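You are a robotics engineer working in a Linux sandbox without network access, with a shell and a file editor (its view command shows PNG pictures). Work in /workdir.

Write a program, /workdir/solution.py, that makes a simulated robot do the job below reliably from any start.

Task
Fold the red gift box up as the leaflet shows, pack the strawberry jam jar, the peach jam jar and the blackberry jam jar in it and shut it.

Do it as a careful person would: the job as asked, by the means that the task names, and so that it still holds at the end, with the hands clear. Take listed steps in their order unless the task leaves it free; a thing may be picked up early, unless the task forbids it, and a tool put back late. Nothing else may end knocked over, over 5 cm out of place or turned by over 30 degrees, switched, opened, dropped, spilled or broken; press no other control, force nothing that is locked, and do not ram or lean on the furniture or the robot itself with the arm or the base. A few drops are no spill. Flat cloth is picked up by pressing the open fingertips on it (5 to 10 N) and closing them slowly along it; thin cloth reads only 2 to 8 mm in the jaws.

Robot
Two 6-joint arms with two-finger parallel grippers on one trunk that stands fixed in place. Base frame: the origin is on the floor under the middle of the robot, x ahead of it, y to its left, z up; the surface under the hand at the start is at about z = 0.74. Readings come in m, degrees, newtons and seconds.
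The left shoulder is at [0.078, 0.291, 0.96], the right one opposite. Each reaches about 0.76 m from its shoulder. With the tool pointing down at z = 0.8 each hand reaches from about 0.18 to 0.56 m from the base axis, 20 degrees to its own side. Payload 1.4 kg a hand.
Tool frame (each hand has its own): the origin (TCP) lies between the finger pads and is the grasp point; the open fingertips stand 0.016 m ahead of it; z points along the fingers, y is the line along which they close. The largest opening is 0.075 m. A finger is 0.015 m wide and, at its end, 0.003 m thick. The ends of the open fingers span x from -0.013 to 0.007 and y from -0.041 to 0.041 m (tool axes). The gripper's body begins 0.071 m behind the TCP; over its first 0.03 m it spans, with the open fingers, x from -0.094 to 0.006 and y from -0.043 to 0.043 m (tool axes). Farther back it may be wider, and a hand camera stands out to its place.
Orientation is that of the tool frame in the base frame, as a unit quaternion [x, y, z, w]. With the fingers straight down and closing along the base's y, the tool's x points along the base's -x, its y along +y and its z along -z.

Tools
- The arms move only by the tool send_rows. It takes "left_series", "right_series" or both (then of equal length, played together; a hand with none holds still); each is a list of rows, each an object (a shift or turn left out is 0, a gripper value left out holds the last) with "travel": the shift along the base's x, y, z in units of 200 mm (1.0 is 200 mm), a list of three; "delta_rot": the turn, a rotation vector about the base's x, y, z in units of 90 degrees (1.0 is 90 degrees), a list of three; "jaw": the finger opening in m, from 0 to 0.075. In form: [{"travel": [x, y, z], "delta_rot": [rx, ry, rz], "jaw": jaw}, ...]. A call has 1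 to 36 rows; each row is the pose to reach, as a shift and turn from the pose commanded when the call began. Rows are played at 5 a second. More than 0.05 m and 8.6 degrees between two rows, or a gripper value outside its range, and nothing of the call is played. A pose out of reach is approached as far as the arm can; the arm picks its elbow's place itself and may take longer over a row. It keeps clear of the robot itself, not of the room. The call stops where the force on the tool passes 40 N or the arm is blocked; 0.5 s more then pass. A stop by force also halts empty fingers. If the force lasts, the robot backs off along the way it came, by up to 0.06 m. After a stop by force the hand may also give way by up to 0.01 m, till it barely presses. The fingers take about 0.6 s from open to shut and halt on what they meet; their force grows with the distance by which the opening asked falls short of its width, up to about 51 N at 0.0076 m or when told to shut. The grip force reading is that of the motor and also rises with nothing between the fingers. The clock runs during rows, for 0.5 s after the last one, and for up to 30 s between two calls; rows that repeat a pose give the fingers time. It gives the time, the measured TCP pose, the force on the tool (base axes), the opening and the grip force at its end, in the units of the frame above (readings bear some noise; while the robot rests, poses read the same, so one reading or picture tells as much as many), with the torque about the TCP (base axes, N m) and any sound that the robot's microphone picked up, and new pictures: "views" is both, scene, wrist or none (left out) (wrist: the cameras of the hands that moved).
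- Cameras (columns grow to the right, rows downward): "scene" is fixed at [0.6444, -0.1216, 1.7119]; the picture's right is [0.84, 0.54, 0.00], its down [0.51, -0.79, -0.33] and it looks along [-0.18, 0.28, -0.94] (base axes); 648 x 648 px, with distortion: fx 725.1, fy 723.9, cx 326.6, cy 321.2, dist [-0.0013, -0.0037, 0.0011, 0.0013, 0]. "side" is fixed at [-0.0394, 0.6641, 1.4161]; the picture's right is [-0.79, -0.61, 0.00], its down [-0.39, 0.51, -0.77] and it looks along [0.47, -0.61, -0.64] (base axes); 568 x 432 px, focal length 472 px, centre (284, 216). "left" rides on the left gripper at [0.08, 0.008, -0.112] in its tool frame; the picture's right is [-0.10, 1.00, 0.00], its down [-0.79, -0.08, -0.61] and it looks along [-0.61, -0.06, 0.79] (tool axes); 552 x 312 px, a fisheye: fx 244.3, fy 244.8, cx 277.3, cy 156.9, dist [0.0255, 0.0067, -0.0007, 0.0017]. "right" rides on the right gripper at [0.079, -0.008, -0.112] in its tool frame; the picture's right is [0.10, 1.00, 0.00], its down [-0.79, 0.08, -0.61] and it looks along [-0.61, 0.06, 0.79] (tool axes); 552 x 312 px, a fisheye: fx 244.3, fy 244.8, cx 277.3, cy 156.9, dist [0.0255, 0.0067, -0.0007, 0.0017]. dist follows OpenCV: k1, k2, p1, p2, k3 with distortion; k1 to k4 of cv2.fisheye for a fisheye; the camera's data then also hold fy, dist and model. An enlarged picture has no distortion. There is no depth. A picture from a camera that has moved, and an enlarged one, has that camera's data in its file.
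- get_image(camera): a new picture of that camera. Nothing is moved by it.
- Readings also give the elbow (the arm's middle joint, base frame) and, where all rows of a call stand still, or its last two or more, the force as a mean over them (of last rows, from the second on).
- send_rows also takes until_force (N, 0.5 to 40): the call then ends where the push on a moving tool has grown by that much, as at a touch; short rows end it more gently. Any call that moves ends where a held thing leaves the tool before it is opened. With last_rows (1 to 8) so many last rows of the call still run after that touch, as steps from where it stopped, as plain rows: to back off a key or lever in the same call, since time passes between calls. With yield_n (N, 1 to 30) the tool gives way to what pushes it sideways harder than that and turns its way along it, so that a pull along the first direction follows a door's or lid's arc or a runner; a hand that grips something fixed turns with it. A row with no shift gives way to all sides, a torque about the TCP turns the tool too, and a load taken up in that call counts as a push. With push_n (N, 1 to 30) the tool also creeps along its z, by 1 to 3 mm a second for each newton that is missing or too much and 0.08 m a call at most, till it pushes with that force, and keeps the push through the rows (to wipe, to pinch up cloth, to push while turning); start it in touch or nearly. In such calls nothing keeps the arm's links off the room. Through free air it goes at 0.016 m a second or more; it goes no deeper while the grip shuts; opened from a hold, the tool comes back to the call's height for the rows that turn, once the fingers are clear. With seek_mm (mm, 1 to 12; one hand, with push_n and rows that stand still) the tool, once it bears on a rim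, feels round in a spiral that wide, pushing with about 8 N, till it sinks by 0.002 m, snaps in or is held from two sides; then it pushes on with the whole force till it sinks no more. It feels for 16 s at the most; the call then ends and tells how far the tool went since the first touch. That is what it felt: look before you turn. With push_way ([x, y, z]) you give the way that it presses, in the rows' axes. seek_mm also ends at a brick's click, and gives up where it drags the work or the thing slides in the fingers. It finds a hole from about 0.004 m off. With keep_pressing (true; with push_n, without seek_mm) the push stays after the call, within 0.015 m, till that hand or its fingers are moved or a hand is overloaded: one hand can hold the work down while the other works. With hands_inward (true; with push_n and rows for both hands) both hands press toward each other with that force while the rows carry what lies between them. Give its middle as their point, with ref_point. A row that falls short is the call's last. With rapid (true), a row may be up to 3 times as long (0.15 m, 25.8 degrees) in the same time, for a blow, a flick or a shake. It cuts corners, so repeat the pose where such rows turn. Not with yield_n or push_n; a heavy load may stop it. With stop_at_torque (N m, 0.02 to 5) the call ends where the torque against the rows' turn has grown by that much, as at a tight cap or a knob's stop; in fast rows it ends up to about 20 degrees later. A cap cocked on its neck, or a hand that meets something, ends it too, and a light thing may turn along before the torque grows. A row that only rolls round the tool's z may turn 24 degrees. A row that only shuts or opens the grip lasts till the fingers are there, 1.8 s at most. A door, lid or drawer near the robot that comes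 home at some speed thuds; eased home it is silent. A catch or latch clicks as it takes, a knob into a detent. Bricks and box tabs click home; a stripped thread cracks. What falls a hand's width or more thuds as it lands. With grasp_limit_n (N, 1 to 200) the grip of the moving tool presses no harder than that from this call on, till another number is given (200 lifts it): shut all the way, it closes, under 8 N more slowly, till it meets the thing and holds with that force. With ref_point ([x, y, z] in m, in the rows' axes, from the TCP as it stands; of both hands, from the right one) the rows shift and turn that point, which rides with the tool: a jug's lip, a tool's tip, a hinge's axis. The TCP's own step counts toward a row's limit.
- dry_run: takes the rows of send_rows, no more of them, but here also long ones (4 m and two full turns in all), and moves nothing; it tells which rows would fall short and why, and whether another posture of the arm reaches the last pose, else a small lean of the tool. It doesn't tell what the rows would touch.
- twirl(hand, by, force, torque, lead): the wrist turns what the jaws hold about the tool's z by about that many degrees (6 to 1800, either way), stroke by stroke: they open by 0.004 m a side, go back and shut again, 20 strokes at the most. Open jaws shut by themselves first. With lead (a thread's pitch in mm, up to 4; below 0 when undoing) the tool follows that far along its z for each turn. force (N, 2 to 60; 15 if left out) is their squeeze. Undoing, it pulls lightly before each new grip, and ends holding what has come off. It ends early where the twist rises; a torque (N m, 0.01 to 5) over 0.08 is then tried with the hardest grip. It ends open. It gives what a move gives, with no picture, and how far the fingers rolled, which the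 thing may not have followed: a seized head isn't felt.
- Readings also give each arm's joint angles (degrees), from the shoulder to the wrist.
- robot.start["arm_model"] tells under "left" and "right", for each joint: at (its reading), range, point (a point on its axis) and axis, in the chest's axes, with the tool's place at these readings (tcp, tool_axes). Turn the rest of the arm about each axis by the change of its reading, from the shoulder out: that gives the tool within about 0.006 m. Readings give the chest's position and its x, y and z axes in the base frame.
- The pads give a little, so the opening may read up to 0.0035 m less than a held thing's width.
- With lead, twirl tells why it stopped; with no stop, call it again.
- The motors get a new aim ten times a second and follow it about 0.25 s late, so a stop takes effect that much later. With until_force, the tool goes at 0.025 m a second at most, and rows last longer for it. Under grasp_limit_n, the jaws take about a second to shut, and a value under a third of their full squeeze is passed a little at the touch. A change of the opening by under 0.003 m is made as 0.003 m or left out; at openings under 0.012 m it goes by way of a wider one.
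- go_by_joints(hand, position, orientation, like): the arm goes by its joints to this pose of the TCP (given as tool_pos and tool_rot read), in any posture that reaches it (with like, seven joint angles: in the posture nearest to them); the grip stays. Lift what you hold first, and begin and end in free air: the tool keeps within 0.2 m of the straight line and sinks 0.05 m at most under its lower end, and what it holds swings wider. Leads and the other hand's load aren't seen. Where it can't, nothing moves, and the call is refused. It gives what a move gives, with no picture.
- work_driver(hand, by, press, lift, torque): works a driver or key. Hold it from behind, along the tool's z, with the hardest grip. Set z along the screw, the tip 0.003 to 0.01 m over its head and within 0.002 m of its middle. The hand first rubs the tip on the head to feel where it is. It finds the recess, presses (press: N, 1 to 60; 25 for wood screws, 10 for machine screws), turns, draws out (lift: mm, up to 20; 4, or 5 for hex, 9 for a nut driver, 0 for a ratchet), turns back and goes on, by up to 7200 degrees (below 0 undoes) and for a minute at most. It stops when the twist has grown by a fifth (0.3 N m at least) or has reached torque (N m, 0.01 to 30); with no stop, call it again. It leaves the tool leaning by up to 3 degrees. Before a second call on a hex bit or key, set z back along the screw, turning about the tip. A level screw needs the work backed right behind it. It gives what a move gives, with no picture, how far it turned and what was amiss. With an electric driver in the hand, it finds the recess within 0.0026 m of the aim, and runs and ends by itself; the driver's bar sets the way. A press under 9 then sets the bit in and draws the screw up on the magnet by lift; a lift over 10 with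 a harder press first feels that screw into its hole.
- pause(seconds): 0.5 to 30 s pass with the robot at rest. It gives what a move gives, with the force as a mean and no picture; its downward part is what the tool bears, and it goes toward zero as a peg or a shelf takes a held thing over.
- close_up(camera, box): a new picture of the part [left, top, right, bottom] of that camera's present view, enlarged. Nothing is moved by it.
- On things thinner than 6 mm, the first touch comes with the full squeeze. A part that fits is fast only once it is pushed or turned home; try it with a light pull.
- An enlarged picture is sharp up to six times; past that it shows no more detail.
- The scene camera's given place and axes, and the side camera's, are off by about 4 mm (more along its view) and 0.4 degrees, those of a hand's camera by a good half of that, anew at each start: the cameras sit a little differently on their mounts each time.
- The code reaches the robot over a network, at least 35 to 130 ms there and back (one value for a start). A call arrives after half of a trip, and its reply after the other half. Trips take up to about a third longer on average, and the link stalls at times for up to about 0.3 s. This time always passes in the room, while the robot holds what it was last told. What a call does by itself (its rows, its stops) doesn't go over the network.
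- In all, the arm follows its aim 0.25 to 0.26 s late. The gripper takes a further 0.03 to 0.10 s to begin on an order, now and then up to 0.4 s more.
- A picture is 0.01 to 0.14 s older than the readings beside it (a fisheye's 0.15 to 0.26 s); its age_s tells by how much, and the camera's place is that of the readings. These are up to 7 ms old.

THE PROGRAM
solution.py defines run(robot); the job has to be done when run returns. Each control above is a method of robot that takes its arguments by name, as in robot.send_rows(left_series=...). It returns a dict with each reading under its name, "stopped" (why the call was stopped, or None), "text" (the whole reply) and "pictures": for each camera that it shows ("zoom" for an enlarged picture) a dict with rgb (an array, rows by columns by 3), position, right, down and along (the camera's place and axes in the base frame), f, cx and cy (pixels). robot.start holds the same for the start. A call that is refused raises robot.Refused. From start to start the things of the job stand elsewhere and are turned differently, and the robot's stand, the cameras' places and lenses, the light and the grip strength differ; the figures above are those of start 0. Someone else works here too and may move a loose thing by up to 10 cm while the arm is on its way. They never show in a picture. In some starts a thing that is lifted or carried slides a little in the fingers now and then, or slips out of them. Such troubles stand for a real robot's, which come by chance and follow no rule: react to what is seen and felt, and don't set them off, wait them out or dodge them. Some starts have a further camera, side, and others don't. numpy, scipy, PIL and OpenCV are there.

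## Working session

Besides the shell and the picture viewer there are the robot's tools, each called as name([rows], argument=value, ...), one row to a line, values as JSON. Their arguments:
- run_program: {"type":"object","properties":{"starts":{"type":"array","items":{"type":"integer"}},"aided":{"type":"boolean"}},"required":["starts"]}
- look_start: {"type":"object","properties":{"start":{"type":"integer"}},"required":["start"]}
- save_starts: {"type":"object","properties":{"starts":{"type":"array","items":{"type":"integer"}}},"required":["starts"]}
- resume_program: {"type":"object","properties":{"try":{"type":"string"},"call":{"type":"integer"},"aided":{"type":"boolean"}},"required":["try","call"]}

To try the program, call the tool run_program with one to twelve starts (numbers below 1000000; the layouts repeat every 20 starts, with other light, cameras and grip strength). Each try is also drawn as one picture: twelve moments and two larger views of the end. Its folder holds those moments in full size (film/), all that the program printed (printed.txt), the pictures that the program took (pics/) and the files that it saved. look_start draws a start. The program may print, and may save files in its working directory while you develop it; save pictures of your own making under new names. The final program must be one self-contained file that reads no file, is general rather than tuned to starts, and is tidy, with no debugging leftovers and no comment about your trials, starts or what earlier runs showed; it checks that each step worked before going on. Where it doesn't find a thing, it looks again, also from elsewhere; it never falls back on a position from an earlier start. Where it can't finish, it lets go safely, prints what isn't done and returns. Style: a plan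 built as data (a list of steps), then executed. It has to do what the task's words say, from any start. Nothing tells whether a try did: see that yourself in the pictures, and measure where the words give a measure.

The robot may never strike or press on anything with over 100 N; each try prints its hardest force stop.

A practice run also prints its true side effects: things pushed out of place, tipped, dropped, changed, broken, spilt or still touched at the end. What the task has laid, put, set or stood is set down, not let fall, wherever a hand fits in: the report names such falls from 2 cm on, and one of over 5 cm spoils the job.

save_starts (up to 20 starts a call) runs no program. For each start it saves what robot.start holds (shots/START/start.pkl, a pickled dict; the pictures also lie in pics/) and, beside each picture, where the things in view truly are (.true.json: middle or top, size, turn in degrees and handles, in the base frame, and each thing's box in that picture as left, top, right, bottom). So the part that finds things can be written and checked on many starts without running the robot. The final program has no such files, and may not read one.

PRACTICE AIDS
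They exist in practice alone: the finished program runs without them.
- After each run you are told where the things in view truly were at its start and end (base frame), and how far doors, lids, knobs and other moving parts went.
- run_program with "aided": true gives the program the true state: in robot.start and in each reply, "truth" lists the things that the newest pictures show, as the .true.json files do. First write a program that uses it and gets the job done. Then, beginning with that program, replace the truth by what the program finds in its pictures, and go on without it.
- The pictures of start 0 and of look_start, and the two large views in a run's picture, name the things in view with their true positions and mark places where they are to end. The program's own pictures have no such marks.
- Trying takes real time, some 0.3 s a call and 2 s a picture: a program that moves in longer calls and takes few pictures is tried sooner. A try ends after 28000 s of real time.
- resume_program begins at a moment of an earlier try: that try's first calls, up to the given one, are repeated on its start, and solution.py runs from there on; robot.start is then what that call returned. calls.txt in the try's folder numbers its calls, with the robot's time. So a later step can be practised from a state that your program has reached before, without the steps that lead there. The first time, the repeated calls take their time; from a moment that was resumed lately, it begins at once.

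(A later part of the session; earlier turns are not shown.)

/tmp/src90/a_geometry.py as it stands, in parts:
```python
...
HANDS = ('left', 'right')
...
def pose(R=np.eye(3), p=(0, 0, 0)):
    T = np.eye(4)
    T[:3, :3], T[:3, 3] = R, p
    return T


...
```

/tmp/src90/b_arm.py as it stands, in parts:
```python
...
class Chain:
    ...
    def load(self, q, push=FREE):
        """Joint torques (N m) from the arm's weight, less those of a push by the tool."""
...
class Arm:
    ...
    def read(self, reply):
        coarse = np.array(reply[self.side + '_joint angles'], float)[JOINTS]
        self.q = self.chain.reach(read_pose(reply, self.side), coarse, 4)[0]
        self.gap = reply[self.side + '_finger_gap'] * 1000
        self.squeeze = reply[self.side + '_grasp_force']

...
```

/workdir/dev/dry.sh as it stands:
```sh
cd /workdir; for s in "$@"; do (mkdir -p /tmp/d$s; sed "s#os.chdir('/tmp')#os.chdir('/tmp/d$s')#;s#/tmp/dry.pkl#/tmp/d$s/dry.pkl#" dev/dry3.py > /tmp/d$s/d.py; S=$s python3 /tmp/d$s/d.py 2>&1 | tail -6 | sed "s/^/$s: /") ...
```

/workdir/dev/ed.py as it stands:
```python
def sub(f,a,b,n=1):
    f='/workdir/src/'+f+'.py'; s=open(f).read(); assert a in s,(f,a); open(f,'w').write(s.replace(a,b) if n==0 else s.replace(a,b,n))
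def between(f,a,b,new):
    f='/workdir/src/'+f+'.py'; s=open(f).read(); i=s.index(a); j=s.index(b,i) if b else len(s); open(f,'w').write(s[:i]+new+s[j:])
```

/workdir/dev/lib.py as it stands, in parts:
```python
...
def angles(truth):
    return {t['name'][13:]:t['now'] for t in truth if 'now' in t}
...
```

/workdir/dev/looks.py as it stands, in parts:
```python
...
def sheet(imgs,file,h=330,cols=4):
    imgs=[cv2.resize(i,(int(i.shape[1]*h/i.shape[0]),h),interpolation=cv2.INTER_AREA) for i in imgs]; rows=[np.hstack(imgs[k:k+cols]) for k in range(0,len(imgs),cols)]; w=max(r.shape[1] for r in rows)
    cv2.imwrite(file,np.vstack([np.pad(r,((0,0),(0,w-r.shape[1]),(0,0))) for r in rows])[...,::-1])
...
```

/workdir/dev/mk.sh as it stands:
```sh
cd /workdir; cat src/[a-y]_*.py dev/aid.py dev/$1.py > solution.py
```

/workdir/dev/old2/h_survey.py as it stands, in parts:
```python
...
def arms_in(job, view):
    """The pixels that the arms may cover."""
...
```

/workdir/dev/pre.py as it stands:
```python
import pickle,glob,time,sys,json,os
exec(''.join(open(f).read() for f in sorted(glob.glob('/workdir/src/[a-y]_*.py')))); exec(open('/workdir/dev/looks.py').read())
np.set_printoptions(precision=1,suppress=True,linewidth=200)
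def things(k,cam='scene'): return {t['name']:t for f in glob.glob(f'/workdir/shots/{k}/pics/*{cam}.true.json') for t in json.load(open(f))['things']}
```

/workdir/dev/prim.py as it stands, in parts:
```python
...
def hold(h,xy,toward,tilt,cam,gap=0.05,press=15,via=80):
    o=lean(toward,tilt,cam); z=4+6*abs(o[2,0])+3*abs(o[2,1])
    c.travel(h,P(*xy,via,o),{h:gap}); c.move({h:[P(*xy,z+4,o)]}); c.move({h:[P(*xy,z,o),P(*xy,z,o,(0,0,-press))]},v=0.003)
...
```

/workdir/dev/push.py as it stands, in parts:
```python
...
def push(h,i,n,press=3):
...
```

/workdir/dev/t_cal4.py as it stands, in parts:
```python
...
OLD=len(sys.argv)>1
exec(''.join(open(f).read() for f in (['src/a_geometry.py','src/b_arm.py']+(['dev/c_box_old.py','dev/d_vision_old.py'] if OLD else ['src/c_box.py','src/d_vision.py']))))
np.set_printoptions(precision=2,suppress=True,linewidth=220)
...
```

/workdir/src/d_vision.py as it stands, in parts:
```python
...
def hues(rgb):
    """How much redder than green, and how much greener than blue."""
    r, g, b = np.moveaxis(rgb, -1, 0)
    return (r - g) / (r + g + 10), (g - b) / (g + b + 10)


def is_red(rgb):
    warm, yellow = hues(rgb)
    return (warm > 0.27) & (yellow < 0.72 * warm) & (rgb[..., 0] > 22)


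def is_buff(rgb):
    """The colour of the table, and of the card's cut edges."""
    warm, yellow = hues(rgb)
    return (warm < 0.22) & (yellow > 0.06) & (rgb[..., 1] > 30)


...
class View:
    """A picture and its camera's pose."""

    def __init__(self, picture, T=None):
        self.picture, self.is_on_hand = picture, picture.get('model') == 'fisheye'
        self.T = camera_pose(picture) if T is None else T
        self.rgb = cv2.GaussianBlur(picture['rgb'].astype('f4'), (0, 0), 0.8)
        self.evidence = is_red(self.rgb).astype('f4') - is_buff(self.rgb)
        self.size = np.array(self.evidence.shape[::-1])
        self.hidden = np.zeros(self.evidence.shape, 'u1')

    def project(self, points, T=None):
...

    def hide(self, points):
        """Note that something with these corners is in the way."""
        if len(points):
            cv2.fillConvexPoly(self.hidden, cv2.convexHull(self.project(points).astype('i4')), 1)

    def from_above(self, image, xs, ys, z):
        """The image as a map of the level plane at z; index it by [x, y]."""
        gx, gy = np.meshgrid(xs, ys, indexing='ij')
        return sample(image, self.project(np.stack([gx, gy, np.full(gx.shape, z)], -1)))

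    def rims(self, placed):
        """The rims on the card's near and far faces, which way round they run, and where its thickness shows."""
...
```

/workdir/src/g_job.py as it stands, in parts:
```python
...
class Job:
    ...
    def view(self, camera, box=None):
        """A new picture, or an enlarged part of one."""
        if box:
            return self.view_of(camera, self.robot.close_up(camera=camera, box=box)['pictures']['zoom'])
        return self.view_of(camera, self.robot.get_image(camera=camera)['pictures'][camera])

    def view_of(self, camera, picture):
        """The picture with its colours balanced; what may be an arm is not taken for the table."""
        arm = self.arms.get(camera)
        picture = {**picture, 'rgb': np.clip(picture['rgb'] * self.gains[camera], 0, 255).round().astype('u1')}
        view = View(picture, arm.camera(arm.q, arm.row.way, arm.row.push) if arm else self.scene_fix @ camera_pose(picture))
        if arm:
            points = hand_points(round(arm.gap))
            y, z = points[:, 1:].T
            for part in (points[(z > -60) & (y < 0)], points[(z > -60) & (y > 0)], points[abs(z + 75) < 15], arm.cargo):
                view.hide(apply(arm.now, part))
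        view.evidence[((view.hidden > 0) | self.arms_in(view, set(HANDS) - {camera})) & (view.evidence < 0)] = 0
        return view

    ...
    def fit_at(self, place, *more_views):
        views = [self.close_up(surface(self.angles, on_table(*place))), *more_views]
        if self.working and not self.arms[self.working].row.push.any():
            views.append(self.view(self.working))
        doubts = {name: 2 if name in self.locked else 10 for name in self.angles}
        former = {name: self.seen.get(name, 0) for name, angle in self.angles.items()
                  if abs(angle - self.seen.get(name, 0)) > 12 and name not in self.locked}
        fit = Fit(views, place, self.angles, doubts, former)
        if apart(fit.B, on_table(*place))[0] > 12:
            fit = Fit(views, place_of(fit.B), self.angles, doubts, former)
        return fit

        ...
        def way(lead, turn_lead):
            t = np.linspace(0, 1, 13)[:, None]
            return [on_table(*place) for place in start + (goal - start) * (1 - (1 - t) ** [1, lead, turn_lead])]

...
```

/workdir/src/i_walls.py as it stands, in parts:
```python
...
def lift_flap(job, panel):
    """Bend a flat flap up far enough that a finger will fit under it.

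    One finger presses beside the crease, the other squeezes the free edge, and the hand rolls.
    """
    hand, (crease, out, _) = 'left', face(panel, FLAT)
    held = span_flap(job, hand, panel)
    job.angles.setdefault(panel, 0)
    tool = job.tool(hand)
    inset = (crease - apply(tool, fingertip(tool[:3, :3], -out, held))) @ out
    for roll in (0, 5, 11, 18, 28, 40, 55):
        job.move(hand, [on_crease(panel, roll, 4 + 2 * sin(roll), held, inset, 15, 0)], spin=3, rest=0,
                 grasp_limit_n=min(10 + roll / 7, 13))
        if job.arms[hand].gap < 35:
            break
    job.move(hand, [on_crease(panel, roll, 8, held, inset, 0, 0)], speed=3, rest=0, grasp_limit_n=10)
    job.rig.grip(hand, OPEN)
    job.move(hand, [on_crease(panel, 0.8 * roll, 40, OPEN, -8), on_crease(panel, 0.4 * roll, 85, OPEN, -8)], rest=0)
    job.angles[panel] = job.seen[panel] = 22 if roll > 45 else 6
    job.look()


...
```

```bash
cd /workdir; cat /tmp/L_pl; echo; cat > /tmp/e.py <<'E'
exec(open('/workdir/dev/ed.py').read())
sub('d_vision','''    """A picture and its camera's pose."""
''','''    """A picture and its camera's pose.  Its evidence tells how much each pixel speaks for red card."""
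''')
sub('d_vision',"""        self.evidence = is_red(self.rgb).astype('f4') - is_buff(self.rgb)
""","""        red = is_red(self.rgb).astype('f4')
        thin = cv2.morphologyEx(red, cv2.MORPH_CLOSE, np.ones((7, 7) if self.is_on_hand else (9, 9))) > red
        self.evidence = np.where(thin, -1.5, red - is_buff(self.rgb))
""")
sub('d_vision',"""    def hide(self, points):
        \"\"\"Note that something with these corners is in the way.\"\"\"
        if len(points):
            cv2.fillConvexPoly(self.hidden, cv2.convexHull(self.project(points).astype('i4')), 1)
""","""    def hide(self, points):
        \"\"\"Note that something with these corners is in the way.\"\"\"
        if len(points):
            cv2.fillConvexPoly(self.hidden, cv2.convexHull(self.project(points).astype('i4')), 1)
            self.evidence[(self.hidden > 0) & (self.evidence < 0)] = 0

    def doubt(self, mask):
        \"\"\"Within the mask, take for the table only what plainly has its colour.\"\"\"
        plain = (hues(self.rgb)[1] > 0.115) & (self.rgb[..., 1] > 60)
        self.evidence[mask & (self.evidence == -1) & ~plain] = 0
""")
sub('g_job',"""        view.evidence[((view.hidden > 0) | self.arms_in(view, set(HANDS) - {camera})) & (view.evidence < 0)] = 0
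""","""        view.doubt(self.arms_in(view, set(HANDS) - {camera}))
""")
sub('g_job',"""        doubts = {name: 2 if name in self.locked else 10 for name in self.angles}
        former = {name: self.seen.get(name, 0) for name, angle in self.angles.items()
                  if abs(angle - self.seen.get(name, 0)) > 12 and name not in self.locked}
""","""        clamped = {hold.what for hand, hold in self.holds.items() if self.arms[hand].row.push.any()} & {'front'}
        doubts = {name: 2 if name in self.locked | clamped else 10 for name in self.angles}
        former = {name: self.seen.get(name, 0) for name, angle in self.angles.items()
                  if abs(angle - self.seen.get(name, 0)) > 12 and doubts[name] > 2}
""")
E
python3 /tmp/e.py; grep -n "evidence" src/*.py; cat src/h_survey.py src/f_room.py
```

```text
092s20:231 front 74-8
092s20:495 wingR 92+20
092s22:228 lid 2-10
092s22:354 back earR 87+8
092s26:291 front 90-21
092s26:585 wingR 93+10
092s36:207 tuck 5+15
src/d_vision.py:30:    """A picture and its camera's pose.  Its evidence tells how much each pixel speaks for red card."""
src/d_vision.py:38:        self.evidence = np.where(thin, -1.5, red - is_buff(self.rgb))
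src/d_vision.py:39:        self.size = np.array(self.evidence.shape[::-1])
src/d_vision.py:40:        self.hidden = np.zeros(self.evidence.shape, 'u1')
src/d_vision.py:64:            self.evidence[(self.hidden > 0) & (self.evidence < 0)] = 0
src/d_vision.py:69:        self.evidence[mask & (self.evidence == -1) & ~plain] = 0
src/d_vision.py:91:        labels = np.zeros(self.evidence.shape, 'i2')
src/d_vision.py:102:        return self.evidence[self.draw(placed) > 0].sum()
src/d_vision.py:167:    evidence = view.from_above(view.evidence, xs, ys, TABLE)
src/d_vision.py:172:        score = cv2.matchTemplate(evidence, shape, cv2.TM_CCORR)[90 - reach:91 + reach, 90 - reach:91 + reach]
src/g_job.py:47:        mask = np.zeros(view.evidence.shape, 'u1')
# ---------------------------------------------------------------- getting ready

def survey(job):
    """Clear the view, find the blank and the jars, and map the table."""
    first = job.view('scene')
    sights = [(first, job.arms_in(first))]
    job.rig.swing({hand: [arm.chain.posture(parking(hand).T)] for hand, arm in job.arms.items()}, OPEN)
    job.B, job.scene_fix = None, np.eye(4)
    job.look()
    zoom = job.close_up(surface(FLAT, job.B))
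    T, agreeing = locate_camera(zoom, job.B, (12, 6, 3, 3), [4, 4, 8, 0.4, 0.4, 0.4])
    expect(agreeing > 80, 'the blank does not have the shape in the leaflet')
    job.scene_fix = T @ inv(zoom.T)
    for name in LID_HUES:
        job.look_for_jar(name)
    view = job.view('scene')
    sights.append((view, job.arms_in(view)))
    blank = widened(view.draw(frames(FLAT, job.B)) != 0, 3)
    job.room.survey([(view, widened(arms, 24) | blank) for view, arms in sights])


def viewpoints(job, hand, count):
    """Postures, as unlike each other as may be, from which a hand's camera sees most of the blank."""
    arm, space, lens = job.arms[hand], Space(job, hand), View(job.robot.start['pictures'][hand])
    card = surface(FLAT, job.B)[::20]
    middle = (card.mean(0) + [380, 230 if hand == 'left' else 50, TABLE]) / 2
    found = []
    for u in np.random.default_rng(0).uniform(-1, 1, (300, 6)):
        aim = at(middle + u[:3] * [90, 90, 22] + 98 * Z, lean(heading(180 * u[3]), 55 * abs(u[4]),
                                                            heading(180 + 100 * u[5])), jaw=OPEN)
        pixels = lens.project(card, aim.T @ arm.mount) / lens.size
        in_sight = (abs(pixels - [0.5, 0.33]) < [0.43, 0.31]).all(1).mean() > 0.5
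        if in_sight and job.ease(hand, [aim]) > 12 and space.clearance(arm.posture(aim.T), OPEN) > 28:
            found.append(arm.posture(aim.T))
    expect(len(found) >= count, f'the {hand} camera cannot be brought over the blank')
    scaled = np.array(found) * [2, 2, 2, 1, 1, 0.6]
    chosen = [norm(scaled - scaled.mean(0), axis=1).argmin()]
    while len(chosen) < count:
        chosen.append(cdist(scaled, scaled[chosen]).min(1).argmax())
    tour = [arm.q]
    while chosen:
        chosen.sort(key=lambda k: abs(found[k] - tour[-1]).max())
        tour.append(found[chosen.pop(0)])
    return tour[1:]


def calibrate(job, hand):
    """Learn where an arm truly is, from how its camera sees the blank."""
    arm, sightings, B = job.arms[hand], [], job.B
    for q in viewpoints(job, hand, 8):
        job.rig.swing({hand: Space(job, hand).route(arm.row.q, q, OPEN)}, rest=3)
        view = job.view(hand)
        for reaches in ((30, 20, 12, 6, 3, 3), (3, 2)):
            view.T, agreeing = locate_camera(view, B, reaches, [10, 10, 10, 3.5, 3.5, 3.5])
        if agreeing > 50:
            sightings.append((arm.q, arm.row.way, view.T))
    job.park(hand)
    job.look()
    expect(apart(B, job.B)[0] < 2 and apart(B, job.B)[1] < 1, 'the blank was moved meanwhile')
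    expect(len(sightings) >= 5, f'the {hand} camera hardly saw the blank')

    def misses(errors):
        cameras = [(arm.camera(q, way, errors=errors), T) for q, way, T in sightings]
        return np.hstack([np.r_[C[:3, 3] - T[:3, 3], 2 * turn_of(C[:3, :3] @ T[:3, :3].T)] for C, T in cameras])
    rough = solve_robustly(misses, ERROR_MEAN, 20.0, ERROR_SPREAD * 20, ERROR_MEAN, rounds=2)[0]
    errors, miss, _ = solve_robustly(misses, rough, 0.7, ERROR_SPREAD, ERROR_MEAN)
    expect(np.median(abs(miss)) < 0.9, f'the pictures of the {hand} camera disagree')
    arm.errors = errors


# ---------------------------------------------------------------- turning the blank

def turned(v, angle):
    c, s = cos(angle), sin(angle)
    return np.stack([v[..., 0] * c - v[..., 1] * s, v[..., 0] * s + v[..., 1] * c], -1)


def slide(spot, way, step=15, count=12):
    """The places (x, y, yaw) that the blank goes through while it is pushed square on at a spot of its edge."""
    middle, gyration = np.array([0, 45]), 135
    lever = spot - middle
    spin = (lever[0] * way[1] - lever[1] * way[0]) / gyration ** 2
    scale = step / norm(way + spin * turned(lever, 90))
    yaws = np.degrees(spin * scale * np.arange(count + 1))
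    steps = turned((way - spin * turned(middle, 90)) * scale, (yaws[1:] + yaws[:-1]) / 2)
    return np.c_[np.vstack([(0, 0), steps.cumsum(0)]), yaws]


PUSH_SPOTS, PUSH_WAYS = np.array([((e * x, y), (e * u, v)) for e in END for x, y, u, v in (
    (185, -42.1, 0, 1), (185, 42.1, 0, -1), (211, 22, -1, 0), (211, -22, -1, 0), (129.4, -66, -1, 0),
    (129.4, 66, -1, 0), (74.6, 207, -1, 0), (100, 180.1, -0.33, -0.94), (30, 245.2, 0, -1), (10, 245.2, 0, -1),
    (28, -104.2, 0, 1), (55, -104.2, 0, 1), (82, -104.2, 0, 1))]).swapaxes(0, 1)
SLIDES = np.array([slide(*push) for push in zip(PUSH_SPOTS, PUSH_WAYS)])
HULL = polyline([*(corners := cv2.convexHull(surface(FLAT)[:, :2].astype('f4'))[:, 0]), corners[0]], 40)


def at_edge(push, step, side, off, height):
    """The shut fingertips off a spot of the edge, after so many steps of the push."""
    way, (x, y, yaw) = np.r_[PUSH_WAYS[push], 0], SLIDES[push, step]
    aim = at(np.r_[PUSH_SPOTS[push], height] - off * way, lean(way, 0, side * np.cross(way, Z)), jaw=0)
    return placed(pose(rot(Z, yaw), (x, y, 0)), aim)


def plan_push(job, goal):
    """The first of a few pushes that bring the blank nearest to the goal: (hand, spot, steps, camera side), or None."""
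    def cost(places):
        return norm((places - goal) * [1, 0.7, 2.6], axis=-1)

    def on_map(places, points):
        flat = places[..., None, :2] + turned(points, places[..., None, 2])
        return np.concatenate([flat, np.full((*flat.shape[:-1], 1), TABLE)], -1)

    def room(places):
        return np.minimum(job.room.clearance(on_map(places, HULL)).min(-1) - 12, places[..., 0] - job.room.edge - 50)

    @lru_cache(maxsize=None)
    def ease(place, hand, push, side, step):
        return job.ease(hand, [placed(on_table(*place), at_edge(push, step, side, 12, height))
                               for height in ((1,) if step else (1, 50))])

    def pushers(place, push, steps, needed):
        return ((hand, push, steps, side) for hand, side in product(HANDS, (-1, 1))
                if all(ease(tuple(place), hand, push, side, step) > needed for step in range(0, steps + 4, 4)))
    now = place_of(job.B)
    states, firsts, best, floor = now[None], [None], (cost(now), None), min(0, room(now)) - 2
    for level in range(5):
        start = states[:, None, None]
        places = np.concatenate([start[..., :2] + turned(SLIDES[..., :2], start[..., 2]),
                                 start[..., 2:] + SLIDES[..., 2:]], -1)
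        finger = on_map(places, (PUSH_SPOTS - 15 * PUSH_WAYS)[:, None, None])[..., 0, :]
        fine = (room(places) > floor) & ((finger[..., 0] > job.room.edge + 5) | (finger[..., 0] <= finger[..., :1, 0]))
        costs = np.where(np.logical_and.accumulate(fine, -1) & (np.arange(13) > 0), cost(places), np.inf)
        kept = {}
        for k, push, steps in zip(*np.unravel_index(np.argsort(costs, None)[:2000], costs.shape)):
            place = places[k, push, steps]
            cell = tuple((place / [25, 25, 8]).round())
            if costs[k, push, steps] < np.inf and len(kept) < 40 and cell not in kept:
                if how := next(pushers(states[k], push, steps, 10 if level else 4), None):
                    kept[cell] = place, firsts[k] or how
        if not kept or best[0] < 8 * (level + 1):
            break
        states, firsts = np.array([place for place, _ in kept.values()]), [first for _, first in kept.values()]
        best = min(best, (cost(states[0]) + 8 * (level + 1), firsts[0]), key=lambda option: option[0])
    return best[1]


def push_blank(job, goal):
    """Push the flat blank by its edges until it lies about at a place."""
    height = 0.0
    for _ in range(14):
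        plan = plan_push(job, goal)
        if plan is None:
            break
        hand, push, steps, side = plan
        before, job.working = job.B, hand
        job.park(OTHER[hand])
        job.travel(hand, placed(job.B, at_edge(push, 0, side, 12, 40)))
        job.look()
        if apart(before, job.B)[0] > 12:
            continue
        job.move(hand, [at_edge(push, 0, side, 12, 9)])
        job.rig.settle(hand, 4)
        job.move(hand, [at_edge(push, 0, side, 12, height - 0.5)], speed=3, rest=1)
        job.move(hand, [at_edge(push, step, side, 3, height) for step in range(steps + 1)], speed=8, rest=3)
        job.move(hand, [at_edge(push, steps, side, 8, 3), at_edge(push, steps, side, 8, 35)], rest=0)
        x, y, yaw = SLIDES[push, steps]
        before, job.B = job.B, job.B @ pose(rot(Z, yaw), (x, y, 0))
        job.look()
        if apart(before, job.B)[0] < 0.3 * np.hypot(x, y):
            height = max(height - 0.7, -2)


# ---------------------------------------------------------------- the room

class Room:
    """The table's front edge, the loose jars, and how far each spot is from something low or tall."""
    CELL = 5
    XS, YS = np.arange(100, 860, CELL), np.arange(-700, 800, CELL)
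    LOW, TALL = TABLE + 14, TABLE + 230

    def __init__(self):
        self.edge, self.jars = 0.0, {}
        self.taken = self.low = np.zeros((len(self.XS), len(self.YS)), bool)
        self.measure()

    def survey(self, sights):
        """Map what shows in some view and is bare table in none; the tray is what lies under the jars.

        Each sight is a view and its pixels that tell nothing.
        """
        bare = seen = np.zeros(self.taken.shape, bool)
        for view, hidden in sights:
            buff, (warm, yellow) = is_buff(view.rgb) & ~hidden, hues(view.rgb)
            warm, yellow, green = (c / np.median(c[buff]) for c in (warm + 1, yellow, view.rgb[..., 1]))
            plain = buff & (abs(warm - 1) < 0.085) & (yellow > 0.62) & (green > 0.5)
            bare, seen = (old | (view.from_above(image, self.XS, self.YS, TABLE) > 0.5)
                          for old, image in ((bare, plain), (seen, ~hidden)))
        ahead = abs(self.YS - 50) < 400
        share = bare[:, ahead].sum(1) / (seen[:, ahead].sum(1) + 5)
        self.edge = self.XS[np.argmax(share > 0.6)]
        over_table = (self.XS[:, None] > self.edge + 10) & (bare.sum(0) > 2)
        taken = cv2.morphologyEx((seen & ~bare & over_table).astype('u1'), cv2.MORPH_CLOSE, np.ones((5, 5)))
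        cells = np.stack(np.meshgrid(self.XS, self.YS, indexing='ij'), -1)
        from_jars = np.min([norm(cells - jar[:2], axis=2) for jar in self.jars.values()], axis=0)
        self.taken = (cv2.morphologyEx(taken, cv2.MORPH_OPEN, np.ones((4, 4))) > 0) | (from_jars < 52)
        self.low = from_jars < 115
        self.measure()

    def measure(self):
        self.spaces = [np.minimum(cv2.distanceTransform((~(self.taken & kind)).astype('u1'), cv2.DIST_L2, 5), 99)
                       * self.CELL for kind in (self.low, ~self.low)]

    def clearance(self, points):
        """Each point's distance from the things on the table."""
        i, j = (np.clip(np.round((points[..., k] - axis[0]) / self.CELL), 0, len(axis) - 1).astype(int)
                for k, axis in enumerate((self.XS, self.YS)))
        things = [(space[i, j], top) for space, top in zip(self.spaces, (self.LOW, self.TALL))]
        things += [(norm(points[..., :2] - top[:2], axis=-1) - JAR_WIDTH / 2, top[2]) for top in self.jars.values()]
        return np.min([np.hypot(np.maximum(beside, 0), np.maximum(points[..., 2] - top, 0))
                       for beside, top in things], axis=0)


class Space:
    """What one arm has to keep clear of."""

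    def __init__(self, job, hand):
        self.job, self.arm, other = job, job.arms[hand], job.arms[OTHER[hand]]
        box = np.zeros((1, 3)) if job.B is None else surface(job.angles, job.B)
        self.obstacles = list(zip(map(cKDTree, (*other.body(other.q, other.gap), box)), (18, 18 + LINK_RADIUS, CARD / 2)))

    def from_other_arm(self, q, gap):
        return min(tree.query(points)[0].min() - radius - thickness
                   for points, radius in zip(self.arm.body(q, gap), (0, LINK_RADIUS))
                   for tree, thickness in self.obstacles[:2])

    def clearance(self, q, gap):
        hand, links = self.arm.body(q, gap)
        found = [hand[:, 2].min() - TABLE, self.arm.chain.from_trunk(q, gap) + 8]
        for points, radius in ((hand, 0), (links, LINK_RADIUS)):
            found.append(self.job.room.clearance(points).min() - radius)
            for tree, thickness in self.obstacles:
                near = tree.query(points, distance_upper_bound=radius + thickness + 30)[0].min()
                found.append(near - radius - thickness)
        return min(found)

    def route(self, start, goal, gap):
        """Postures that lead from start to goal, with straight joint moves between them."""
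        chain, stops = self.arm.chain, [start, goal]
        for q in (start, goal):
            T = chain.tool(q)
            level = (T[:3, 3] - chain.points[0]) * [1, 1, 0]
            upright = pose(lean(X, 0, -level), T[:3, 3])
            home, inward = np.array([330, chain.points[0, 1] * 1.25, 1000]) - T[:3, 3], 0.3 * Z - unit(level)
            for back, move, straighten in ((45, 0 * Z, 0), (0, 50 * Z, 0), (50, 60 * Z, 0), (110, 20 * Z, 0),
                                           (0, 130 * Z, 0.3), (40, 170 * Z, 0.6), (0, home, 0), (0, home, 1),
                                           (0, 80 * inward, 0), (0, 150 * inward, 0.5)):
                stops.append(chain.posture(shift(move) @ blend(T, upright, straighten) @ shift(0, 0, -back)))
        for t, up in product((0.3, 0.7), (0, 70)):
            stops.append(chain.posture(shift(0, 0, up) @ blend(chain.tool(start), chain.tool(goal), t)))
        stops = np.array(stops[:2] + [q for q in stops[2:] if chain.margin(q) > 3])
        at_ends = np.array([self.clearance(q, gap) for q in (start, goal)]) - 2
        weight = np.array([8, 8, 6, 4, 4, 1.5])     # about how many mm the hand goes for a degree of each joint

        def is_free(a, b, slack):
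            way = np.linspace(a, b, int(norm((b - a) * weight) / 18) + 2)
            needed = np.minimum(14, (at_ends + 0.12 * cdist(way * weight, stops[:2] * weight)).min(1)) - slack
            return all(self.clearance(way[k], gap) > needed[k] for k in np.argsort(np.arange(len(way)) % 4))
        for slack in (0, 4, 9, 13):
            costs, free = cdist(stops, stops, 'chebyshev') + 10, set()
            while (before := dijkstra(costs, indices=0, return_predecessors=True)[1])[1] >= 0:
                path = [1]
                while path[0]:
                    path.insert(0, before[path[0]])
                for leg in zip(path, path[1:]):
                    if leg not in free and not is_free(*stops[list(leg)], slack):
                        costs[leg] = np.inf
                        break
                    free.add(leg)
                else:
                    return stops[path[1:]]
        raise Cramped(f'no free way for the {self.arm.side} arm')
```

```bash
cd /workdir; ls runs/092_start26/p*trouble*; grep -n -A22 "## 8 tuck" runs/092_start26/log.txt | head -16 | cut -c1-200;  grep -A16 "## 8 tuck" runs/092_start22/log.txt | cut -c1-160; cat > /tmp/s.py <<'E'
exec(open('/workdir/dev/pre.py').read())
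d=load('/workdir/runs/092_start26/look626.pkl')
ims=[cv2.imread(sorted(glob.glob('/workdir/runs/092_start26/p*trouble*'))[-1])[...,::-1]]+[v.picture['rgb'] for v in d['V']]
sheet(ims,'/tmp/a.png',h=480,cols=3)
E
python3 /tmp/s.py
```

```text
runs/092_start26/p337_trouble_scene.png
runs/092_start26/p451_trouble_scene.png
runs/092_start26/p620_trouble_scene.png
471:## 8 tuck the lid in [408. 160. -80.]
472-608 1070s shut_lid/bend_tuck r(58,3,139) e(1,-5,-1) g2.2 S51 lid=16 tuck=92
473-609 1073s approach/travel l(-6,31,175) e(2,0,-1) g64.0 back=90
474-612 1076s action/shut_lid l(6,20,139) e(1,0,-1) g66.9
475-613 1078s action/shut_lid l(6,8,134) e(1,0,0) g44.5 tuck=94
476-614 1080s shut_lid/let_go r(102,4,145) e(-0,2,-0) g13.8 lid=17 box 1,4,1,0,0 straw(47,-1,38)t0 peach(0,1,38)t0 black(-45,-1,38)t0
477-   !! {'stopped': 'stopped in row 11 (left hand): the held thing left the tool; the commanded pose is now the measured one', 'stopped in row 11 (left hand)': 'the held thing left the tool; the com
478-616 1084s action/shut_lid l(4,4,102) e(1,2,-3) g37.1 lid=32 tuck=132 box 2,2,1,0,0 straw(47,-1,38)t0 peach(-1,1,38)t0 black(-45,-1,38)t0
479-616 1084s action/shut_lid l(4,4,102) e(1,2,-3) g37.1 box 2,2,1,0,0
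480-617 1088s action/shut_lid l(5,-4,86) e(1,10,8) g41.0 r(3,-0,0) lid=45 straw(47,0,38)t0 peach(0,2,38)t0 black(-45,-1,38)t0
481-618 1091s action/shut_lid l(6,-0,85) e(2,33,9) g56.6 r(8,-0,0) lid=35 tuck=122
482-TROUBLE something is in the way of the lid shut_lid/expect
483-   !! {'stopped': 'stopped in row 3 (left hand): the held thing left the tool; the commanded pose is now the measured one', 'stopped in row 3 (left hand)': 'the held thing left the tool; the comma
484-622 1093s let_go/release l(5,4,88) e(-1,5,3) g56.0 lid=27 tuck=119
485-622 1093s let_go/release l(5,4,88) e(-1,5,3) g56.0
486-623 1095s let_go/release l(5,6,88) e(-1,6,3) g74.9 lid=22 tuck=76
## 8 tuck the lid in [423. 159. -82.]
512 932s shut_lid/bend_tuck r(57,3,140) e(-0,-4,-1) g2.2 S53 lid=13 tuck=93 black(-44,1,38)t0
513 935s approach/travel l(-5,29,176) e(2,-0,-0) g64.8 back=91
516 937s action/shut_lid l(4,19,139) e(-1,1,-0) g67.7
517 940s action/shut_lid l(3,10,135) e(-1,4,1) g45.5 tuck=95 box 0,2,-0,0,0 black(-44,2,38)t0
518 942s shut_lid/let_go r(102,5,145) e(-1,3,-1) g14.1 lid=15 box 0,4,1,0,0 straw(47,1,38)t0 peach(1,2,38)t0
519 945s action/shut_lid l(3,-3,103) e(-1,-2,-1) g35.5 lid=36 tuck=127 box 0,4,1,0,0
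520 948s action/shut_lid l(4,-17,78) e(-1,1,0) g39.2 lid=62 tuck=122 box 0,4,1,0,0
521 951s action/shut_lid l(3,-30,71) e(-3,4,-5) g57.0 front=89 lid=82 tuck=97 straw(47,1,38)t0 peach(1,2,38)t0 black(-45,1,38)t0
522 953s action/shut_lid l(3,-29,72) e(-2,5,-1) g56.6 lid=92 tuck=88
523 955s action/shut_lid l(3,-16,68) e(-2,-1,-1) g27.8 box -1,-4,2,0,0 straw(47,1,38)t0 peach(2,3,38)t0 black(-45,2,38)t0
524 958s shut_lid/press_home l(3,-17,62) e(-2,0,-1) g28.1 box -1,-4,2,0,0
525 961s stand_by/let_go l(7,-15,154) e(2,3,-0) g28.1 box -1,-4,2,0,0
526 964s stand_by/travel l(-213,20,150) e(-0,-0,-0) g28.1 box -1,-4,2,0,0
MARK  529 966.0
## 9 take the hands away and check the box [418. 159. -80.]
530 970s park/travel l(-406,-118,224) e(1,1,-0) g28.1
```

View /tmp/a.png

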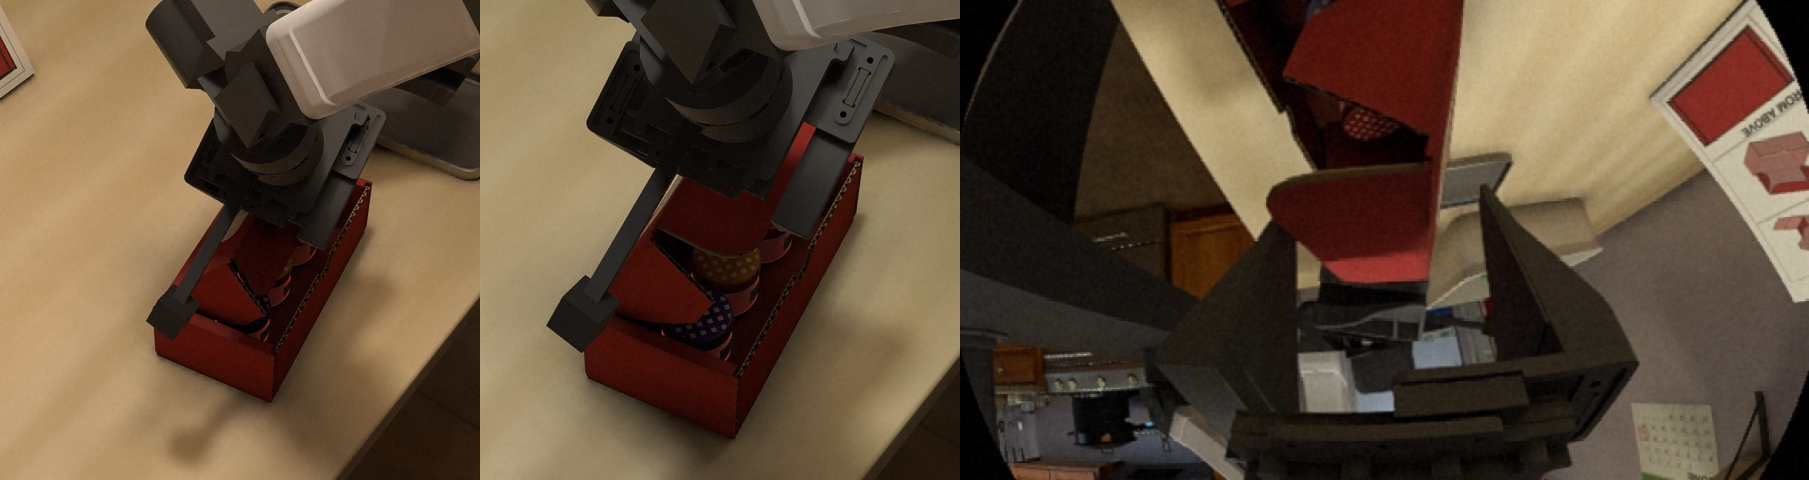

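```bash
cd /workdir; cat > /tmp/e.py <<'E'
exec(open('/workdir/dev/ed.py').read())
sub('i_walls',"if job.arms[hand].gap < 35:","if job.arms[hand].gap < max(held - 13, 30):")
E
python3 /tmp/e.py
sh dev/mk.sh x2; time sh dev/dry.sh 7 9; grep -c . /tmp/d7/log.txt /tmp/d9/log.txt; grep "TROUBLE\|UNFIN\|FINISHED\|GIVE" /tmp/d7/log.txt /tmp/d9/log.txt | cut -c1-160
```

```text
9: finished
9: 2work_through/lift_flap l {'room': 0}; 6work_through/take_jar r {'room': 0}; 
9: 1[381.224.-7.] 2[395.160.-24.] 3[374.225.-90.] 4[398.202.-89.] 5[385.100.-90.] 7[420.160.-80.]
9: sim 792 s, cpu 28 s
7: finished
7: 5park/travel l {'room': 0}; 6work_through/take_jar r {'room': 0}; 9park/travel l {'room': 0}; 
7: 1[370.221.-5.] 2[395.160.-24.] 3[374.225.-90.] 4[398.202.-89.] 5[385.100.-90.] 7[420.160.-80.]
7: sim 798 s, cpu 35 s
/tmp/d7/log.txt:64
/tmp/d9/log.txt:64
/tmp/d7/log.txt:FINISHED
/tmp/d9/log.txt:FINISHED
real	0m36.139s
user	1m3.063s
sys	0m0.892s
```

```bash
cd /workdir; rm -rf /tmp/src93; cp -r src /tmp/src93; du -sh runs; df -h /workdir | tail -1
```

```text
4.3G	runs
/dev/vda        252G  8.1G   74G  10% /
```

run_program(starts=[200,201,202,203,204,205,206,207,208,209,210,211], aided=true)

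```text
start 200: the program ran to its end; ended at 1001 s after 514 calls; force stops 0; side effects: none; picture: runs/093_start200/film.png
truly, at the start (base frame, m): red gift box middle [0.411, 0.134, 0.741], turned -24.0 degrees; strawberry jam jar middle [0.351, -0.158, 0.761], turned -77.0 degrees; red gift box inside top [0.413, 0.138, 0.743], turned -24.0 degrees; peach jam jar middle [0.424, -0.141, 0.761], turned -77.0 degrees; blackberry jam jar middle [0.497, -0.125, 0.761], turned -77.0 degrees; red gift box left front ear middle [0.283, 0.111, 0.741], turned to -0.0 degrees (shut 90.0, open 0.0); red gift box left outer wall middle [0.301, 0.183, 0.741], turned to -0.0 degrees (shut 90.0, open 0.0); red gift box left wall top middle [0.272, 0.197, 0.741], turned to -0.0 degrees (shut 90.0, open 0.0); red gift box front wall middle [0.38, 0.066, 0.741], turned to 0.0 degrees (shut 90.0, open 0.0); red gift box left inner wall middle [0.243, 0.21, 0.741], turned to -0.0 degrees (shut 90.0, open 0.0); tasting jar tray middle [0.424, -0.141, 0.746], turned -77.0 degrees; red gift box left back ear middle [0.343, 0.246, 0.741], turned to 0.0 degrees (shut 90.0, open 0.0); red gift box back wall middle [0.442, 0.203, 0.741], turned to -0.0 degrees (shut 90.0, open 0.0); red gift box right front ear middle [0.479, 0.023, 0.741], turned to -0.0 degrees (shut 90.0, open 0.0); red gift box left lid wing middle [0.381, 0.311, 0.741], turned to 0.0 degrees (shut 90.0, open 0.0); red gift box right outer wall middle [0.52, 0.085, 0.741], turned to -0.0 degrees (shut 90.0, open 0.0)
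truly, at the end (base frame, m): red gift box middle [0.421, 0.153, 0.741], turned -80.0 degrees; strawberry jam jar middle [0.427, 0.104, 0.76], turned -25.0 degrees; red gift box inside top [0.425, 0.153, 0.743], turned -80.0 degrees; peach jam jar middle [0.421, 0.154, 0.76], turned -25.0 degrees; blackberry jam jar middle [0.412, 0.198, 0.76], turned -23.0 degrees; red gift box left wall top middle [0.405, 0.239, 0.8], turned to 81.1 degrees (shut 90.0, open 0.0); red gift box left front ear middle [0.379, 0.234, 0.769], turned to 89.4 degrees (shut 90.0, open 0.0); red gift box left outer wall middle [0.405, 0.242, 0.771], turned to 89.6 degrees (shut 90.0, open 0.0); red gift box left inner wall middle [0.406, 0.235, 0.772], turned to 98.1 degrees (shut 90.0, open 0.0); red gift box left lid wing middle [0.408, 0.231, 0.776], turned to 91.3 degrees (shut 90.0, open 0.0); red gift box left back ear middle [0.431, 0.244, 0.768], turned to 89.4 degrees (shut 90.0, open 0.0)
truly, parts that move: red gift box left front ear turns from 90 (shut) to 0 (open) degrees: -0 at the start, -37.4 to 172 on the way, 89.4 at the end; red gift box left outer wall turns from 90 (shut) to 0 (open) degrees: -0 at the start, -0.2 to 90.7 on the way, 89.6 at the end; red gift box left wall top turns from 90 (shut) to 0 (open) degrees: -0 at the start, -1.3 to 98.2 on the way, 81.1 at the end; red gift box front wall turns from 90 (shut) to 0 (open) degrees: 0 at the start, 0 to 152.9 on the way, 89.1 at the end; red gift box left inner wall turns from 90 (shut) to 0 (open) degrees: -0 at the start, -0 to 110.3 on the way, 98.1 at the end; red gift box left back ear turns from 90 (shut) to 0 (open) degrees: 0 at the start, -1.1 to 167.8 on the way, 89.4 at the end; red gift box back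 wall turns from 90 (shut) to 0 (open) degrees: -0 at the start, -0.2 to 138.8 on the way, 91.3 at the end; red gift box right front ear turns from 90 (shut) to 0 (open) degrees: -0 at the start, -37.4 to 172 on the way, 89.4 at the end
finished

start 201: the program ran to its end; ended at 1051 s after 551 calls; force stops 0; side effects: none; picture: runs/093_start201/film.png
truly, at the start (base frame, m): red gift box middle [0.367, 0.307, 0.741], turned -71.0 degrees; strawberry jam jar middle [0.284, -0.089, 0.761], turned -83.0 degrees; red gift box inside top [0.371, 0.308, 0.743], turned -71.0 degrees; peach jam jar middle [0.358, -0.079, 0.761], turned -83.0 degrees; blackberry jam jar middle [0.432, -0.069, 0.761], turned -83.0 degrees; red gift box front wall middle [0.296, 0.282, 0.741], turned to 0.0 degrees (shut 90.0, open 0.0); red gift box right front ear middle [0.333, 0.181, 0.741], turned to -0.0 degrees (shut 90.0, open 0.0); red gift box right outer wall middle [0.407, 0.194, 0.741], turned to -0.0 degrees (shut 90.0, open 0.0); red gift box right wall top middle [0.418, 0.163, 0.741], turned to -0.0 degrees (shut 90.0, open 0.0); red gift box left front ear middle [0.261, 0.383, 0.741], turned to -0.0 degrees (shut 90.0, open 0.0); red gift box back wall middle [0.438, 0.332, 0.741], turned to -0.0 degrees (shut 90.0, open 0.0); red gift box right inner wall middle [0.428, 0.134, 0.741], turned to -0.0 degrees (shut 90.0, open 0.0); red gift box right back ear middle [0.473, 0.23, 0.741], turned to 0.0 degrees (shut 90.0, open 0.0); red gift box left outer wall middle [0.327, 0.42, 0.741], turned to -0.0 degrees (shut 90.0, open 0.0); red gift box left wall top middle [0.316, 0.45, 0.741], turned to -0.0 degrees (shut 90.0, open 0.0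); red gift box left back ear middle [0.401, 0.433, 0.741], turned to 0.0 degrees (shut 90.0, open 0.0)
truly, at the end (base frame, m): red gift box middle [0.425, 0.153, 0.741], turned -79.0 degrees; strawberry jam jar middle [0.434, 0.104, 0.76], turned -45.0 degrees; red gift box inside top [0.429, 0.154, 0.743], turned -79.0 degrees; blackberry jam jar middle [0.421, 0.196, 0.76], turned -25.0 degrees; red gift box left wall top middle [0.408, 0.239, 0.8], turned to 81.3 degrees (shut 90.0, open 0.0); red gift box left front ear middle [0.382, 0.234, 0.769], turned to 89.4 degrees (shut 90.0, open 0.0); red gift box left outer wall middle [0.407, 0.242, 0.771], turned to 89.6 degrees (shut 90.0, open 0.0); red gift box left inner wall middle [0.409, 0.235, 0.772], turned to 97.9 degrees (shut 90.0, open 0.0); red gift box left lid wing middle [0.411, 0.231, 0.776], turned to 91.3 degrees (shut 90.0, open 0.0); red gift box left back ear middle [0.433, 0.244, 0.768], turned to 89.4 degrees (shut 90.0, open 0.0)
truly, parts that move: red gift box front wall turns from 90 (shut) to 0 (open) degrees: 0 at the start, -0.1 to 152.8 on the way, 89.1 at the end; red gift box right front ear turns from 90 (shut) to 0 (open) degrees: -0 at the start, -37.7 to 172 on the way, 89.4 at the end; red gift box right outer wall turns from 90 (shut) to 0 (open) degrees: -0 at the start, -0.2 to 90.6 on the way, 89.5 at the end; red gift box right wall top turns from 90 (shut) to 0 (open) degrees: -0 at the start, -1.1 to 99.2 on the way, 83.5 at the end; red gift box left front ear turns from 90 (shut) to 0 (open) degrees: -0 at the start, -37.7 to 172 on the way, 89.4 at the end; red gift box back wall turns from 90 (shut) to 0 (open) degrees: -0 at the start, -0.2 to 139.1 on the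 way, 91.3 at the end; red gift box right inner wall turns from 90 (shut) to 0 (open) degrees: -0 at the start, -0 to 110.9 on the way, 95.7 at the end; red gift box right back ear turns from 90 (shut) to 0 (open) degrees: 0 at the start, -5.5 to 164.4 on the way, 89.4 at the end
finished

start 202: the program ran to its end; ended at 1024 s after 602 calls; force stops 0; side effects: none; picture: runs/093_start202/film.png
truly, at the start (base frame, m): red gift box middle [0.44, 0.172, 0.741], turned -67.0 degrees; strawberry jam jar middle [0.418, -0.182, 0.761], turned -86.0 degrees; red gift box inside top [0.444, 0.174, 0.743], turned -67.0 degrees; peach jam jar middle [0.493, -0.178, 0.761], turned -86.0 degrees; blackberry jam jar middle [0.568, -0.173, 0.761], turned -86.0 degrees; red gift box front wall middle [0.371, 0.143, 0.741], turned to 0.0 degrees (shut 90.0, open 0.0); red gift box left front ear middle [0.33, 0.243, 0.741], turned to -0.0 degrees (shut 90.0, open 0.0); red gift box left outer wall middle [0.393, 0.283, 0.741], turned to -0.0 degrees (shut 90.0, open 0.0); red gift box left wall top middle [0.381, 0.313, 0.741], turned to -0.0 degrees (shut 90.0, open 0.0); red gift box left inner wall middle [0.368, 0.342, 0.741], turned to -0.0 degrees (shut 90.0, open 0.0); red gift box right front ear middle [0.414, 0.045, 0.741], turned to -0.0 degrees (shut 90.0, open 0.0); red gift box left back ear middle [0.466, 0.3, 0.741], turned to 0.0 degrees (shut 90.0, open 0.0); red gift box back wall middle [0.51, 0.202, 0.741], turned to -0.0 degrees (shut 90.0, open 0.0); red gift box right outer wall middle [0.487, 0.062, 0.741], turned to -0.0 degrees (shut 90.0, open 0.0); red gift box right wall top middle [0.5, 0.032, 0.741], turned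 to -0.0 degrees (shut 90.0, open 0.0); red gift box right back ear middle [0.55, 0.102, 0.741], turned to 0.0 degrees (shut 90.0, open 0.0)
truly, at the end (base frame, m): red gift box middle [0.393, 0.111, 0.741], turned -87.0 degrees; strawberry jam jar middle [0.418, -0.182, 0.761], turned -86.0 degrees; red gift box inside top [0.397, 0.111, 0.743], turned -87.0 degrees; peach jam jar middle [0.493, -0.178, 0.761], turned -86.0 degrees; blackberry jam jar middle [0.568, -0.173, 0.761], turned -86.0 degrees; red gift box left lid wing middle [0.435, 0.213, 0.844], turned to -1.1 degrees (shut 90.0, open 0.0); red gift box left wall top middle [0.388, 0.198, 0.8], turned to 81.4 degrees (shut 90.0, open 0.0); red gift box left front ear middle [0.362, 0.197, 0.769], turned to 89.4 degrees (shut 90.0, open 0.0); red gift box left outer wall middle [0.388, 0.202, 0.771], turned to 89.6 degrees (shut 90.0, open 0.0); red gift box left inner wall middle [0.388, 0.194, 0.772], turned to 97.8 degrees (shut 90.0, open 0.0); red gift box left back ear middle [0.415, 0.2, 0.769], turned to 89.4 degrees (shut 90.0, open 0.0)
truly, parts that move: red gift box front wall turns from 90 (shut) to 0 (open) degrees: 0 at the start, 0 to 151.6 on the way, 91.2 at the end; red gift box left front ear turns from 90 (shut) to 0 (open) degrees: -0 at the start, -34.6 to 172 on the way, 89.4 at the end; red gift box left outer wall turns from 90 (shut) to 0 (open) degrees: -0 at the start, -0.2 to 90.7 on the way, 89.6 at the end; red gift box left wall top turns from 90 (shut) to 0 (open) degrees: -0 at the start, -1.3 to 97.2 on the way, 81.4 at the end; red gift box left inner wall turns from 90 (shut) to 0 (open) degrees: -0 at the start, -0 to 111.2 on the way, 97.8 at the end;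 red gift box right front ear turns from 90 (shut) to 0 (open) degrees: -0 at the start, -34.6 to 172 on the way, 92.5 at the end; red gift box left back ear turns from 90 (shut) to 0 (open) degrees: 0 at the start, -1.2 to 167.7 on the way, 89.4 at the end; red gift box back wall turns from 90 (shut) to 0 (open) degrees: -0 at the start, -0.1 to 138.9 on the way, 88.8 at the end
Could not roll the right side wall in and lock it: the inner wall does not roll over.
Could not roll the right side wall in and lock it: the tab did not click.
Could not roll the right side wall in and lock it: right hand out of reach, approached as far as the arm can.
Could not move the box to where the hands can work on it: the right fingers shut to 0.0 mm.
Could not roll the right side wall in and lock it: the tab did not click.
Could not see that the side walls hold: a side wall has come open again.
Could not move the box to where the hands can work on it: the right fingers shut to 0.0 mm.
Could not move the box to where the hands can work on it: the right fingers shut to 0.0 mm.
Could not move the box to where the hands can work on it: the right fingers shut to 0.0 mm.
Not done: roll the right side wall in and lock it.

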